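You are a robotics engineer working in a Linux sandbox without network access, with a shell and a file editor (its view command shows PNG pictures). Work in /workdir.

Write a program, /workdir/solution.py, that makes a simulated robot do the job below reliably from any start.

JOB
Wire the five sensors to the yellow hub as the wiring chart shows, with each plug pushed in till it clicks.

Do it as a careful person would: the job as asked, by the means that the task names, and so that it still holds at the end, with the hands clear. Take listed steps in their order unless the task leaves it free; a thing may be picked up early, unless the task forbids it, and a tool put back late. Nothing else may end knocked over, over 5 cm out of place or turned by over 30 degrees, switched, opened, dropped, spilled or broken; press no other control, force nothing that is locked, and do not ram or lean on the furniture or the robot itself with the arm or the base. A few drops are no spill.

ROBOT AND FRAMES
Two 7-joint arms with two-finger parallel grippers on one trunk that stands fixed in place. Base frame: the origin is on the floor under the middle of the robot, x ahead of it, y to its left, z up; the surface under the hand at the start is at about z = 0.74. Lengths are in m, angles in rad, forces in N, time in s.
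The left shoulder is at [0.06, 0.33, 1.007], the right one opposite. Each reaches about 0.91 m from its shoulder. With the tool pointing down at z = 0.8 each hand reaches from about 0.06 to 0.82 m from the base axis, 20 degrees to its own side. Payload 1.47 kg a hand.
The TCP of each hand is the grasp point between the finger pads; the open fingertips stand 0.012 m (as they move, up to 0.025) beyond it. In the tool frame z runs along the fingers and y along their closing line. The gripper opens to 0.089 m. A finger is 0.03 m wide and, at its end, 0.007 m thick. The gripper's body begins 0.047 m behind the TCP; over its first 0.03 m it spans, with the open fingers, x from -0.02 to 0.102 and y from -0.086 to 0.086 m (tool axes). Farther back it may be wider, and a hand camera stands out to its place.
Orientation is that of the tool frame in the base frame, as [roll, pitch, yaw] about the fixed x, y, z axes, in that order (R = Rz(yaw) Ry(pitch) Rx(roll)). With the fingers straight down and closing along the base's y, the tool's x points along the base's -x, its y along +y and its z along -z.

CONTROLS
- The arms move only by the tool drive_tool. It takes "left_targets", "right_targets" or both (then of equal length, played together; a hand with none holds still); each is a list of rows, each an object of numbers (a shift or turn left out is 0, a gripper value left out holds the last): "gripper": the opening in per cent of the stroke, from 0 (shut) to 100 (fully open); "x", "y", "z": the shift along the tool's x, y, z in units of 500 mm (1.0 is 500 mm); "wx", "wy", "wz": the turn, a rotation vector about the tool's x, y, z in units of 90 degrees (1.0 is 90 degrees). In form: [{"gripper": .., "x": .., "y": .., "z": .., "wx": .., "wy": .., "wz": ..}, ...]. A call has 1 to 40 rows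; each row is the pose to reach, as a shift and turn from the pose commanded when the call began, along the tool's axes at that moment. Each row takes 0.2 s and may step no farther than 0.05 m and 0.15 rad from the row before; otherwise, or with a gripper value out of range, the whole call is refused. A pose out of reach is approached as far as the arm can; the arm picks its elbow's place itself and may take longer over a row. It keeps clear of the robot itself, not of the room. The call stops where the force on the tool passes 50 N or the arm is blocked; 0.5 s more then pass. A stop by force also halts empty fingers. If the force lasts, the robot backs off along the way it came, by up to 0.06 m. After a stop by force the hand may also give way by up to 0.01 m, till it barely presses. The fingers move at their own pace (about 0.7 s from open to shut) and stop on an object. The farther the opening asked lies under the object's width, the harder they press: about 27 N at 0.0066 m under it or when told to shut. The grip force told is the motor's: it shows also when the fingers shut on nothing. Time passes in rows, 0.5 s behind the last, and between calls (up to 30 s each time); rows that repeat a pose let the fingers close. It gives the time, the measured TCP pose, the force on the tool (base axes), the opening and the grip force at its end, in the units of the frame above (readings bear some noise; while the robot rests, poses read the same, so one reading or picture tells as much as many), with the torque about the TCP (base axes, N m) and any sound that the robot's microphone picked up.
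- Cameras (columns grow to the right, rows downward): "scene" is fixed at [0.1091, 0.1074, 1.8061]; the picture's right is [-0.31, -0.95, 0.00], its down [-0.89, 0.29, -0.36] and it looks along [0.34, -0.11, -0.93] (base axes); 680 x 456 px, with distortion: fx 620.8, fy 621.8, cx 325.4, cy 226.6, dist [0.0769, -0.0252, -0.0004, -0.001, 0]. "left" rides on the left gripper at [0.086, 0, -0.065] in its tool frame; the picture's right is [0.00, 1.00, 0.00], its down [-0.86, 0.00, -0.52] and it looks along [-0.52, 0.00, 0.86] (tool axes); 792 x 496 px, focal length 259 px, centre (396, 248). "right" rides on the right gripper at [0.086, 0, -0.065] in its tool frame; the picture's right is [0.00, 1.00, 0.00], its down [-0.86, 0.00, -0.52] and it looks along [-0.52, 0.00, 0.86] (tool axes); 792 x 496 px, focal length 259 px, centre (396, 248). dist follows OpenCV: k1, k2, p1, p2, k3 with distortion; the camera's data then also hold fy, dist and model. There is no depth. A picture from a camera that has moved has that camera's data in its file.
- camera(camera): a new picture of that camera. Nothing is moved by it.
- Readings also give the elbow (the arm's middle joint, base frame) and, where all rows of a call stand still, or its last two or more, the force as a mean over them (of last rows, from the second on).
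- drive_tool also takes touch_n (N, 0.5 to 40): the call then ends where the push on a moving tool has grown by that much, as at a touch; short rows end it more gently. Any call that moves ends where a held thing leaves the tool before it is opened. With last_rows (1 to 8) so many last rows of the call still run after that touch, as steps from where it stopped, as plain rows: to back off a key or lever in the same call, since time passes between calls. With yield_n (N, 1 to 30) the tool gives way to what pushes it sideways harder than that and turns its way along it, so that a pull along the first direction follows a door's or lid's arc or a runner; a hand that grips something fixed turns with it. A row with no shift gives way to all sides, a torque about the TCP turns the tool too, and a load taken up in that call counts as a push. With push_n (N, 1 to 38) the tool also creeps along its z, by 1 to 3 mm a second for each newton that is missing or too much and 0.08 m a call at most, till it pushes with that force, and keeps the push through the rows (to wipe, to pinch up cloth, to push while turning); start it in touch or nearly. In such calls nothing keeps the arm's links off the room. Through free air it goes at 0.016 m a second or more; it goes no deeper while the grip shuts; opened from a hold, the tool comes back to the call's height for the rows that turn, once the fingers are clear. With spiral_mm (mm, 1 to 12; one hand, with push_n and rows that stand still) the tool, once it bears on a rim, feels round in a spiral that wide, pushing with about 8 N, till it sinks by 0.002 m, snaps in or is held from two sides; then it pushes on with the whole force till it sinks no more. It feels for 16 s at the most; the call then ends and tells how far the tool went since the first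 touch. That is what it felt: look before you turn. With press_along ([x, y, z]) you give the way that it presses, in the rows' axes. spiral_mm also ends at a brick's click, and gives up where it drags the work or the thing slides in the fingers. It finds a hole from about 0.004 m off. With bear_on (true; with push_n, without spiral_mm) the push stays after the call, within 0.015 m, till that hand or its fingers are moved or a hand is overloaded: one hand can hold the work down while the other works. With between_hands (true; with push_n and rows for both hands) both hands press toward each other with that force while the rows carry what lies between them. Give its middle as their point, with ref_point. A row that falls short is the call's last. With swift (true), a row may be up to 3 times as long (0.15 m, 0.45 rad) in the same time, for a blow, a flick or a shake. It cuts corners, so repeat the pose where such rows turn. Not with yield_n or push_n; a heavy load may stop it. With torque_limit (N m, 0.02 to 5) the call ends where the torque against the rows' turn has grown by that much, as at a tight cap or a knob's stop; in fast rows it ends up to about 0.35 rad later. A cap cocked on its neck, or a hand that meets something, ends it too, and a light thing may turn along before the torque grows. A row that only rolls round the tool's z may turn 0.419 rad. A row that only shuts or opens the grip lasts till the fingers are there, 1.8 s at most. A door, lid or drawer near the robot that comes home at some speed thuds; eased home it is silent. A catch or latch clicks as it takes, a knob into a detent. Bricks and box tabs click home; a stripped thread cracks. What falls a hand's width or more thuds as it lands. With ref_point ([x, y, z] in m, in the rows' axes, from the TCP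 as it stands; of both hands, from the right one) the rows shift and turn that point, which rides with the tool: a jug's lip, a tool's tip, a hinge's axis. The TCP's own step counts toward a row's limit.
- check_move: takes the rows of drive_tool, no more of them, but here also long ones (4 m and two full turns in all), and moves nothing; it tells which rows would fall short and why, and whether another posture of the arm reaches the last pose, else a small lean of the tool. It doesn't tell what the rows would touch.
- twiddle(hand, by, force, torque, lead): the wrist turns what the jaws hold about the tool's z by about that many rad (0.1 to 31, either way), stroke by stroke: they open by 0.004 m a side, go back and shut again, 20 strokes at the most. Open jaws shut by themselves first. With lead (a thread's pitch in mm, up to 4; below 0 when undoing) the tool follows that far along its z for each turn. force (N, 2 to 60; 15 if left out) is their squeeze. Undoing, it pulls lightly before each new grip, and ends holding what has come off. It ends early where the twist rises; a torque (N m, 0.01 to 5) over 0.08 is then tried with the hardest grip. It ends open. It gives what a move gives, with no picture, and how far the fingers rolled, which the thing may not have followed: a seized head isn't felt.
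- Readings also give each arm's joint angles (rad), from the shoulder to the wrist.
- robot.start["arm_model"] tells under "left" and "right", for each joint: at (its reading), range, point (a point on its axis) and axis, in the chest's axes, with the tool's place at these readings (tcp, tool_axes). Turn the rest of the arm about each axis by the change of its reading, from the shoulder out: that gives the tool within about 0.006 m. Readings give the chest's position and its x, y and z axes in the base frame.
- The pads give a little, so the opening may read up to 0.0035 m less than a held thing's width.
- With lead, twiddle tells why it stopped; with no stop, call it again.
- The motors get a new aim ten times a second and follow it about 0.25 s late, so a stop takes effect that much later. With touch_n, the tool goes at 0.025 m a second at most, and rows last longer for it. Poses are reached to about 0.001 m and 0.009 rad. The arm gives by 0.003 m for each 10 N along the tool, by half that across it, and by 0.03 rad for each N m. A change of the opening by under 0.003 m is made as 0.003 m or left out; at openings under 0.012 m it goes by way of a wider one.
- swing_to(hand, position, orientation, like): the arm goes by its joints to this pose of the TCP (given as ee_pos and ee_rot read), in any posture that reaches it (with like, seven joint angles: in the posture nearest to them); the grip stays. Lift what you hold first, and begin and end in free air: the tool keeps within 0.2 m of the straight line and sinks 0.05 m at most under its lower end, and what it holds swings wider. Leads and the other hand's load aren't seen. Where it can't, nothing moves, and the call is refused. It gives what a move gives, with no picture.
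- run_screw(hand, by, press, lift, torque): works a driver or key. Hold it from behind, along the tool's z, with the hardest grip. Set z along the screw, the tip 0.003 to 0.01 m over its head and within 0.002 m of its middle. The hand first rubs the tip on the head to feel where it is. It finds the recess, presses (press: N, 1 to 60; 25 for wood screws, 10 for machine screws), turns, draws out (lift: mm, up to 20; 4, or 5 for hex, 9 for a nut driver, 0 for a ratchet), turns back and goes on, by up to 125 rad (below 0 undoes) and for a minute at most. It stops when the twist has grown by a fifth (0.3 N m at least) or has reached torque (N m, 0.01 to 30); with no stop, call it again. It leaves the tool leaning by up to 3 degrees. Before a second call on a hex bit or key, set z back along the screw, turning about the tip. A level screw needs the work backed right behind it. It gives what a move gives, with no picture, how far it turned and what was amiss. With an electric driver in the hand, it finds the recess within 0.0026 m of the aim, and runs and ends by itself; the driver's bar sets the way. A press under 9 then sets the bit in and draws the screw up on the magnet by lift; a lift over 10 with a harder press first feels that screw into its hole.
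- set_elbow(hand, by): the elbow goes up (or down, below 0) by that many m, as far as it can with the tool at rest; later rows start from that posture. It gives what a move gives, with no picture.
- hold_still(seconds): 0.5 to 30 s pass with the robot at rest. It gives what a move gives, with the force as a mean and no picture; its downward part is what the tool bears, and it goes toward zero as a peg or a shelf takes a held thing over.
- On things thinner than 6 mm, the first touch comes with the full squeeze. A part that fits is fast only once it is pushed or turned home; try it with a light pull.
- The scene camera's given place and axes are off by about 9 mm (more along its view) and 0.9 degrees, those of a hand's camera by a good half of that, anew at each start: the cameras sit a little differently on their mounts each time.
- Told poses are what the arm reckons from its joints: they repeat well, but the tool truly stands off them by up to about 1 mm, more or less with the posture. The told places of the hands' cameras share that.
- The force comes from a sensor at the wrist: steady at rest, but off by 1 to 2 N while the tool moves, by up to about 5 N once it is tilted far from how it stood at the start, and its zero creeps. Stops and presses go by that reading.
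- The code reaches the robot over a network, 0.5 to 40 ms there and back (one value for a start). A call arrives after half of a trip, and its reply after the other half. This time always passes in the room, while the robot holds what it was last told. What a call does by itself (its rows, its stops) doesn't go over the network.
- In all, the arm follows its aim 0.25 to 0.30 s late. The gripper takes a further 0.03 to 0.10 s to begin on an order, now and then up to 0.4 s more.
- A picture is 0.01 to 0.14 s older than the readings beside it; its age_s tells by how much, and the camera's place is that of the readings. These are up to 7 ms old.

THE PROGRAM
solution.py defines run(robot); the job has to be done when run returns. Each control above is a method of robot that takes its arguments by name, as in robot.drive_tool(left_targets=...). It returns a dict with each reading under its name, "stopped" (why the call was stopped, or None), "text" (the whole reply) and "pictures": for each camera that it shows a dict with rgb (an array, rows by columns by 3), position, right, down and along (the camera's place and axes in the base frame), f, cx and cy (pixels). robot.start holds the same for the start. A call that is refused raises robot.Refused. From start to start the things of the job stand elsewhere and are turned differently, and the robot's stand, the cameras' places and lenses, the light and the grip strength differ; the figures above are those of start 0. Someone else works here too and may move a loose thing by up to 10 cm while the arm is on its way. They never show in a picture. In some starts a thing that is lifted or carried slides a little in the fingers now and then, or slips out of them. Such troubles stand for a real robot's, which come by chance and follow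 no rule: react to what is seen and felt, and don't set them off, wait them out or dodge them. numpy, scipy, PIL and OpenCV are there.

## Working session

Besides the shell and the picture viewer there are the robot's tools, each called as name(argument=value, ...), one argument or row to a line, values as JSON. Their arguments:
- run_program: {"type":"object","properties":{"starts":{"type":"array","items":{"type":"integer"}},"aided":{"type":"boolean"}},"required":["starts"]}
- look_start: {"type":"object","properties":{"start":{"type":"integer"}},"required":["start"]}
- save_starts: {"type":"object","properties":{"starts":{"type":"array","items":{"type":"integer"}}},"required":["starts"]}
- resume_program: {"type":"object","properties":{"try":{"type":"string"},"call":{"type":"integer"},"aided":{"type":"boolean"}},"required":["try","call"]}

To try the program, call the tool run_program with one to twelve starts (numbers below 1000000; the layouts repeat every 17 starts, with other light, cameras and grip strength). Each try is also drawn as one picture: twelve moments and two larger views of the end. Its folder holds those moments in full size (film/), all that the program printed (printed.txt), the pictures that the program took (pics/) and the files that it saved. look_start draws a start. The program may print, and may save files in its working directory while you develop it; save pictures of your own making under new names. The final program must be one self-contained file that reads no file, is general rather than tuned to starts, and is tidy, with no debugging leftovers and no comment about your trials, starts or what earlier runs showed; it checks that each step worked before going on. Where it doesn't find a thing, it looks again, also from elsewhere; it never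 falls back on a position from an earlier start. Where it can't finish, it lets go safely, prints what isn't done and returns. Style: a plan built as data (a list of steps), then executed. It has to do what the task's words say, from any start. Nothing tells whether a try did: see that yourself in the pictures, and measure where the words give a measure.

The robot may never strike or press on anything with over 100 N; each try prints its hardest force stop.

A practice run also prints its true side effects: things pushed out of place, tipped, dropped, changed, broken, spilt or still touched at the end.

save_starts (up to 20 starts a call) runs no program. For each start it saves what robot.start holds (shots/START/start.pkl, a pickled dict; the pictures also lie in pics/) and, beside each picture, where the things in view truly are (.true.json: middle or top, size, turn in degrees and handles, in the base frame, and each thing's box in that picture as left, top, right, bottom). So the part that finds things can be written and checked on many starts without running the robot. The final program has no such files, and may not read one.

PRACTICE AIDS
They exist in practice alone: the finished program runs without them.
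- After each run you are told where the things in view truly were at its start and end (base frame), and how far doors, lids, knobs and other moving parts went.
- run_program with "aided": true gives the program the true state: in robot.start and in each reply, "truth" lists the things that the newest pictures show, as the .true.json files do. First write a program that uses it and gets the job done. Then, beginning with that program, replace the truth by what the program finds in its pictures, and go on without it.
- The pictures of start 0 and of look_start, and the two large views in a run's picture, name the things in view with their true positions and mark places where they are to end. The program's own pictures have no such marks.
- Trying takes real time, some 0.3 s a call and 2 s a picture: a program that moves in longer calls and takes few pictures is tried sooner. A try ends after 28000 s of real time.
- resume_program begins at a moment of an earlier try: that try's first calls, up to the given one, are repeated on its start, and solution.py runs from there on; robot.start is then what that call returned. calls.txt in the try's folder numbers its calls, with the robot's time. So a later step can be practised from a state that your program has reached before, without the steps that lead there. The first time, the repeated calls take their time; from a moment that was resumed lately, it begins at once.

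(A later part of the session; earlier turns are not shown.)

View /workdir/runs/036_start417/film.png

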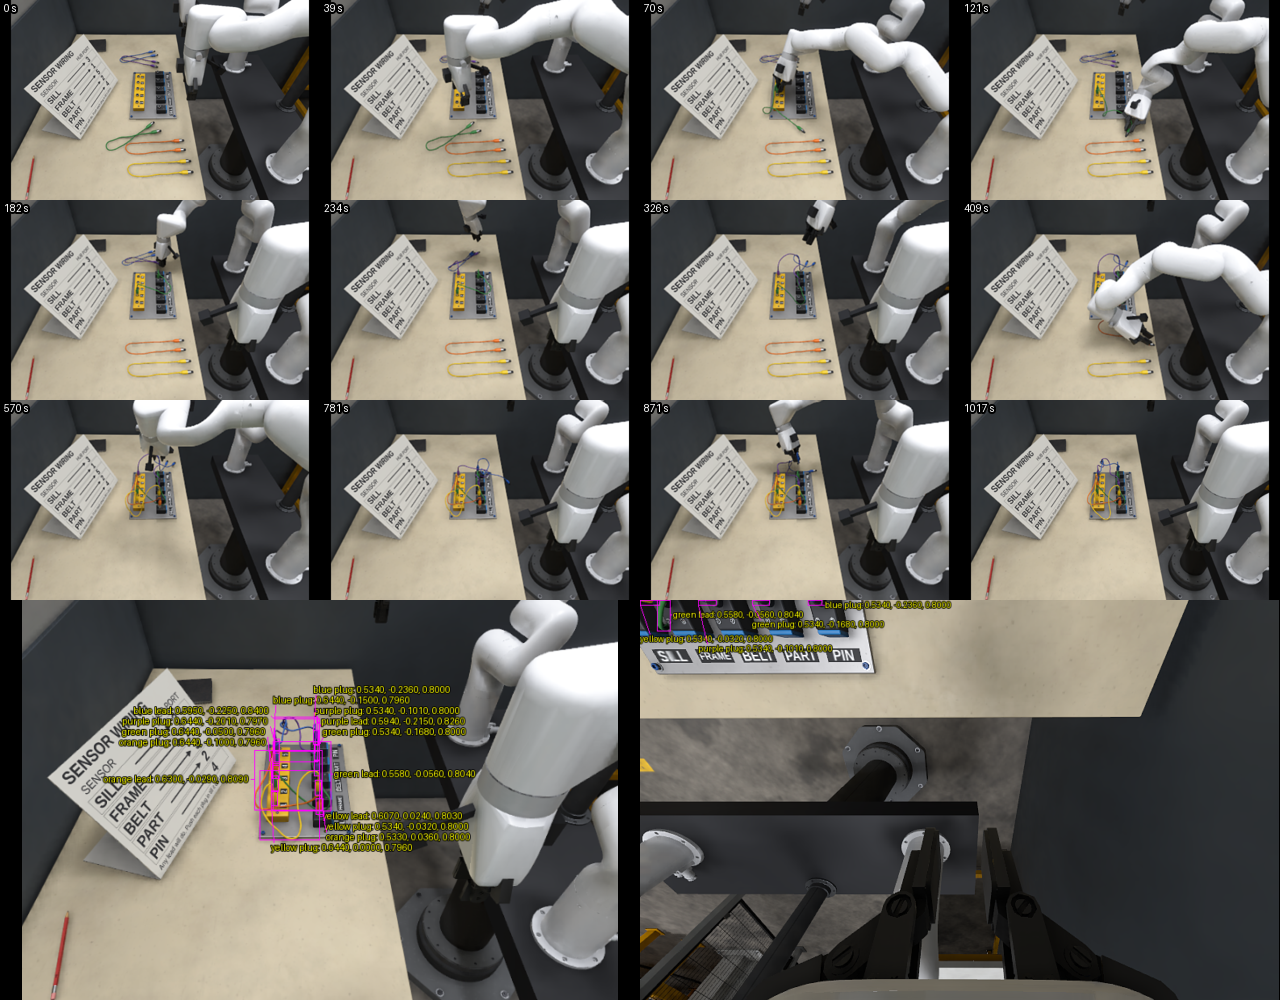

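```bash
cd /workdir; for s in $(seq 413 424); do echo "=== $s"; cat runs/036_start$s/printed.txt | cut -c1-200; done
```

```text
=== 413
done: find the board
done: find the chart
done: measure the board
done: read the chart
done: find the leads
done: plug the lead between port 2 and sensor 4 from the left into port 2
done: plug the lead between port 2 and sensor 4 from the left into sensor 4 from the left
plug the lead between port 5 and sensor 3 from the left into port 5: the plug did not click
done: plug the lead between port 5 and sensor 3 from the left into port 5
done: plug the lead between port 5 and sensor 3 from the left into sensor 3 from the left
plug the lead between sensor 1 from the left and port 3 into sensor 1 from the left: the plug did not find the hole
done: plug the lead between sensor 1 from the left and port 3 into sensor 1 from the left
done: plug the lead between sensor 1 from the left and port 3 into port 3
plug the lead between port 1 and sensor 2 from the left into port 1: the fingers did not close on the plug
done: plug the lead between port 1 and sensor 2 from the left into port 1
done: plug the lead between port 1 and sensor 2 from the left into sensor 2 from the left
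plug the lead between sensor 5 from the left and port 4 into sensor 5 from the left: the fingers did not close on the plug
done: plug the lead between sensor 5 from the left and port 4 into sensor 5 from the left
done: plug the lead between sensor 5 from the left and port 4 into port 4
done: check the wiring
done: clear the hands
=== 414
done: find the board
done: find the chart
done: measure the board
done: read the chart
done: find the leads
done: plug the lead between port 2 and sensor 4 from the left into port 2
done: plug the lead between port 2 and sensor 4 from the left into sensor 4 from the left
done: plug the lead between port 5 and sensor 3 from the left into port 5
done: plug the lead between port 5 and sensor 3 from the left into sensor 3 from the left
plug the lead between sensor 1 from the left and port 3 into sensor 1 from the left: the plug does not lie flat in the fingers
done: plug the lead between sensor 1 from the left and port 3 into sensor 1 from the left
done: plug the lead between sensor 1 from the left and port 3 into port 3
plug the lead between port 1 and sensor 2 from the left into port 1: the plug does not lie flat in the fingers
done: plug the lead between port 1 and sensor 2 from the left into port 1
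done: plug the lead between port 1 and sensor 2 from the left into sensor 2 from the left
done: plug the lead between sensor 5 from the left and port 4 into sensor 5 from the left
plug the lead between sensor 5 from the left and port 4 into port 4: the plug did not find the hole
plug the lead between sensor 5 from the left and port 4 into port 4: the plug is not where it was seen
done: plug the lead between sensor 5 from the left and port 4 into port 4
done: check the wiring
done: clear the hands
=== 415
done: find the board
done: find the chart
done: measure the board
done: read the chart
done: find the leads
done: plug the lead between port 2 and sensor 4 from the left into port 2
done: plug the lead between port 2 and sensor 4 from the left into sensor 4 from the left
done: plug the lead between port 5 and sensor 3 from the left into port 5
done: plug the lead between port 5 and sensor 3 from the left into sensor 3 from the left
done: plug the lead between sensor 1 from the left and port 3 into sensor 1 from the left
done: plug the lead between sensor 1 from the left and port 3 into port 3
done: plug the lead between port 1 and sensor 2 from the left into port 1
done: plug the lead between port 1 and sensor 2 from the left into sensor 2 from the left
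done: plug the lead between sensor 5 from the left and port 4 into sensor 5 from the left
done: plug the lead between sensor 5 from the left and port 4 into port 4
done: check the wiring
done: press home a plug that stands proud
done: press home a plug that stands proud
done: check the wiring
done: clear the hands
=== 416
done: find the board
done: find the chart
done: measure the board
done: read the chart
done: find the leads
done: plug the lead between port 2 and sensor 4 from the left into port 2
done: plug the lead between port 2 and sensor 4 from the left into sensor 4 from the left
plug the lead between port 5 and sensor 3 from the left into port 5: something is in the way of the hand
done: plug the lead between port 5 and sensor 3 from the left into port 5
done: plug the lead between port 5 and sensor 3 from the left into sensor 3 from the left
done: plug the lead between sensor 1 from the left and port 3 into sensor 1 from the left
done: plug the lead between sensor 1 from the left and port 3 into port 3
done: plug the lead between port 1 and sensor 2 from the left into port 1
done: plug the lead between port 1 and sensor 2 from the left into sensor 2 from the left
done: plug the lead between sensor 5 from the left and port 4 into sensor 5 from the left
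plug the lead between sensor 5 from the left and port 4 into port 4: the plug did not click
port 5 is empty again
done: look for a plug that has popped out
plug the lead between port 5 and sensor 3 from the left into port 5: the fingers did not close on the plug
plug the lead between port 5 and sensor 3 from the left into port 5: the fingers did not close on the plug
done: plug the lead between port 5 and sensor 3 from the left into port 5
done: plug the lead between sensor 5 from the left and port 4 into port 4
done: check the wiring
done: clear the hands
=== 417
done: find the board
done: find the chart
done: measure the board
done: read the chart
done: find the leads
done: plug the lead between port 2 and sensor 4 from the left into port 2
done: plug the lead between port 2 and sensor 4 from the left into sensor 4 from the left
done: plug the lead between port 5 and sensor 3 from the left into port 5
plug the lead between port 5 and sensor 3 from the left into sensor 3 from the left: the plug does not lie flat in the fingers
done: plug the lead between port 5 and sensor 3 from the left into sensor 3 from the left
done: plug the lead between sensor 1 from the left and port 3 into sensor 1 from the left
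done: plug the lead between sensor 1 from the left and port 3 into port 3
done: plug the lead between port 1 and sensor 2 from the left into port 1
done: plug the lead between port 1 and sensor 2 from the left into sensor 2 from the left
done: plug the lead between sensor 5 from the left and port 4 into sensor 5 from the left
plug the lead between sensor 5 from the left and port 4 into port 4: no loose plug of the lead is in sight
plug the lead between sensor 5 from the left and port 4 into port 4: no loose plug of the lead is in sight
done: free a lead that is stuck
done: look for a plug that has popped out
done: plug the lead between sensor 5 from the left and port 4 into sensor 5 from the left
done: plug the lead between sensor 5 from the left and port 4 into port 4
done: check the wiring
done: clear the hands
=== 418
done: find the board
done: find the chart
done: measure the board
done: read the chart
done: find the leads
done: plug the lead between port 2 and sensor 4 from the left into port 2
done: plug the lead between port 2 and sensor 4 from the left into sensor 4 from the left
done: plug the lead between port 5 and sensor 3 from the left into port 5
plug the lead between port 5 and sensor 3 from the left into sensor 3 from the left: the right hand fell short (stopped in row 2 (right hand): the held thing left the tool; the commanded pose is now t
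done: plug the lead between port 5 and sensor 3 from the left into sensor 3 from the left
plug the lead between sensor 1 from the left and port 3 into sensor 1 from the left: the plug did not find the hole
plug the lead between sensor 1 from the left and port 3 into sensor 1 from the left: the fingers did not close on the plug
done: plug the lead between sensor 1 from the left and port 3 into sensor 1 from the left
done: plug the lead between sensor 1 from the left and port 3 into port 3
done: plug the lead between port 1 and sensor 2 from the left into port 1
done: plug the lead between port 1 and sensor 2 from the left into sensor 2 from the left
done: plug the lead between sensor 5 from the left and port 4 into sensor 5 from the left
done: plug the lead between sensor 5 from the left and port 4 into port 4
done: check the wiring
done: clear the hands
=== 419
done: find the board
done: find the chart
done: measure the board
done: read the chart
done: find the leads
done: plug the lead between port 2 and sensor 4 from the left into port 2
done: plug the lead between port 2 and sensor 4 from the left into sensor 4 from the left
done: plug the lead between port 5 and sensor 3 from the left into port 5
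plug the lead between port 5 and sensor 3 from the left into sensor 3 from the left: the plug slid out of the fingers
done: plug the lead between port 5 and sensor 3 from the left into sensor 3 from the left
done: plug the lead between sensor 1 from the left and port 3 into sensor 1 from the left
done: plug the lead between sensor 1 from the left and port 3 into port 3
done: plug the lead between port 1 and sensor 2 from the left into port 1
plug the lead between port 1 and sensor 2 from the left into sensor 2 from the left: the plug did not click
done: plug the lead between port 1 and sensor 2 from the left into sensor 2 from the left
done: plug the lead between sensor 5 from the left and port 4 into sensor 5 from the left
plug the lead between sensor 5 from the left and port 4 into port 4: no loose plug of the lead is in sight
plug the lead between sensor 5 from the left and port 4 into port 4: no loose plug of the lead is in sight
done: free a lead that is stuck
done: look for a plug that has popped out
done: plug the lead between sensor 5 from the left and port 4 into sensor 5 from the left
done: plug the lead between sensor 5 from the left and port 4 into port 4
done: check the wiring
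done: press home a plug that stands proud
done: check the wiring
done: clear the hands
=== 420
done: find the board
done: find the chart
done: measure the board
done: read the chart
find the leads: only 4 leads are in sight
find the leads: only 4 leads are in sight
done: find the leads
done: plug the lead between port 2 and sensor 4 from the left into port 2
plug the lead between port 2 and sensor 4 from the left into sensor 4 from the left: something is in the way of the hand
plug the lead between port 2 and sensor 4 from the left into sensor 4 from the left: the plug slid out of the fingers
done: plug the lead between port 2 and sensor 4 from the left into sensor 4 from the left
plug the lead between port 5 and sensor 3 from the left into port 5: the plug does not lie flat in the fingers
done: plug the lead between port 5 and sensor 3 from the left into port 5
plug the lead between port 5 and sensor 3 from the left into sensor 3 from the left: the plug slid out of the fingers
done: plug the lead between port 5 and sensor 3 from the left into sensor 3 from the left
done: plug the lead between sensor 1 from the left and port 3 into sensor 1 from the left
done: plug the lead between sensor 1 from the left and port 3 into port 3
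done: plug the lead between port 1 and sensor 2 from the left into port 1
done: plug the lead between port 1 and sensor 2 from the left into sensor 2 from the left
done: plug the lead between sensor 5 from the left and port 4 into sensor 5 from the left
done: plug the lead between sensor 5 from the left and port 4 into port 4
done: check the wiring
done: clear the hands
=== 421
done: find the board
done: find the chart
done: measure the board
done: read the chart
done: find the leads
done: plug the lead between port 2 and sensor 4 from the left into port 2
done: plug the lead between port 2 and sensor 4 from the left into sensor 4 from the left
done: plug the lead between port 5 and sensor 3 from the left into port 5
done: plug the lead between port 5 and sensor 3 from the left into sensor 3 from the left
done: plug the lead between sensor 1 from the left and port 3 into sensor 1 from the left
done: plug the lead between sensor 1 from the left and port 3 into port 3
done: plug the lead between port 1 and sensor 2 from the left into port 1
done: plug the lead between port 1 and sensor 2 from the left into sensor 2 from the left
done: plug the lead between sensor 5 from the left and port 4 into sensor 5 from the left
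done: plug the lead between sensor 5 from the left and port 4 into port 4
done: check the wiring
done: clear the hands
=== 422
done: find the board
done: find the chart
done: measure the board
done: read the chart
done: find the leads
plug the lead between port 2 and sensor 4 from the left into port 2: the plug slid out of the fingers
done: plug the lead between port 2 and sensor 4 from the left into port 2
done: plug the lead between port 2 and sensor 4 from the left into sensor 4 from the left
done: plug the lead between port 5 and sensor 3 from the left into port 5
done: plug the lead between port 5 and sensor 3 from the left into sensor 3 from the left
done: plug the lead between sensor 1 from the left and port 3 into sensor 1 from the left
done: plug the lead between sensor 1 from the left and port 3 into port 3
plug the lead between port 1 and sensor 2 from the left into port 1: the plug did not click
done: plug the lead between port 1 and sensor 2 from the left into port 1
done: plug the lead between port 1 and sensor 2 from the left into sensor 2 from the left
plug the lead between sensor 5 from the left and port 4 into sensor 5 from the left: the plug is not where it was seen
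done: plug the lead between sensor 5 from the left and port 4 into sensor 5 from the left
plug the lead between sensor 5 from the left and port 4 into port 4: the plug did not find the hole
plug the lead between sensor 5 from the left and port 4 into port 4: the plug slid out of the fingers
done: plug the lead between sensor 5 from the left and port 4 into port 4
done: check the wiring
done: clear the hands
=== 423
done: find the board
done: find the chart
done: measure the board
done: read the chart
done: find the leads
done: plug the lead between port 2 and sensor 4 from the left into port 2
done: plug the lead between port 2 and sensor 4 from the left into sensor 4 from the left
done: plug the lead between port 5 and sensor 3 from the left into port 5
done: plug the lead between port 5 and sensor 3 from the left into sensor 3 from the left
done: plug the lead between sensor 1 from the left and port 3 into sensor 1 from the left
done: plug the lead between sensor 1 from the left and port 3 into port 3
done: plug the lead between port 1 and sensor 2 from the left into port 1
done: plug the lead between port 1 and sensor 2 from the left into sensor 2 from the left
done: plug the lead between sensor 5 from the left and port 4 into sensor 5 from the left
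done: plug the lead between sensor 5 from the left and port 4 into port 4
done: check the wiring
done: clear the hands
=== 424
done: find the board
done: find the chart
done: measure the board
done: read the chart
done: find the leads
done: plug the lead between port 2 and sensor 4 from the left into port 2
done: plug the lead between port 2 and sensor 4 from the left into sensor 4 from the left
done: plug the lead between port 5 and sensor 3 from the left into port 5
plug the lead between port 5 and sensor 3 from the left into sensor 3 from the left: the plug does not lie flat in the fingers
done: plug the lead between port 5 and sensor 3 from the left into sensor 3 from the left
done: plug the lead between sensor 1 from the left and port 3 into sensor 1 from the left
done: plug the lead between sensor 1 from the left and port 3 into port 3
done: plug the lead between port 1 and sensor 2 from the left into port 1
done: plug the lead between port 1 and sensor 2 from the left into sensor 2 from the left
done: plug the lead between sensor 5 from the left and port 4 into sensor 5 from the left
plug the lead between sensor 5 from the left and port 4 into port 4: the plug slid out of the fingers
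swing_to was refused: it found no way there; nothing moved
plug the lead between sensor 5 from the left and port 4 into port 4: the plug slid out of the fingers
done: plug the lead between sensor 5 from the left and port 4 into port 4
done: check the wiring
done: clear the hands
```

```bash
cd /workdir; for p in "slid out of the fingers\|held thing left" "in the way of the hand" "did not close on the plug\|not where it was seen\|does not lie flat" "did not find the hole\|did not click" "is empty again" "free a lead" "press home"; do echo "$p: $(cat runs/036_start4*/printed.txt | grep -c "$p") times in $(grep -l "$p" runs/036_start4*/printed.txt | wc -l) starts"; done; for s in $(seq 413 424); do cmp solution.py runs/036_start$s/solution.py; done; python3 -m py_compile solution.py && echo compiles
```

```text
slid out of the fingers\|held thing left: 8 times in 5 starts
in the way of the hand: 2 times in 2 starts
did not close on the plug\|not where it was seen\|does not lie flat: 12 times in 8 starts
did not find the hole\|did not click: 8 times in 6 starts
is empty again: 1 times in 1 starts
free a lead: 2 times in 2 starts
press home: 3 times in 2 starts
compiles
```

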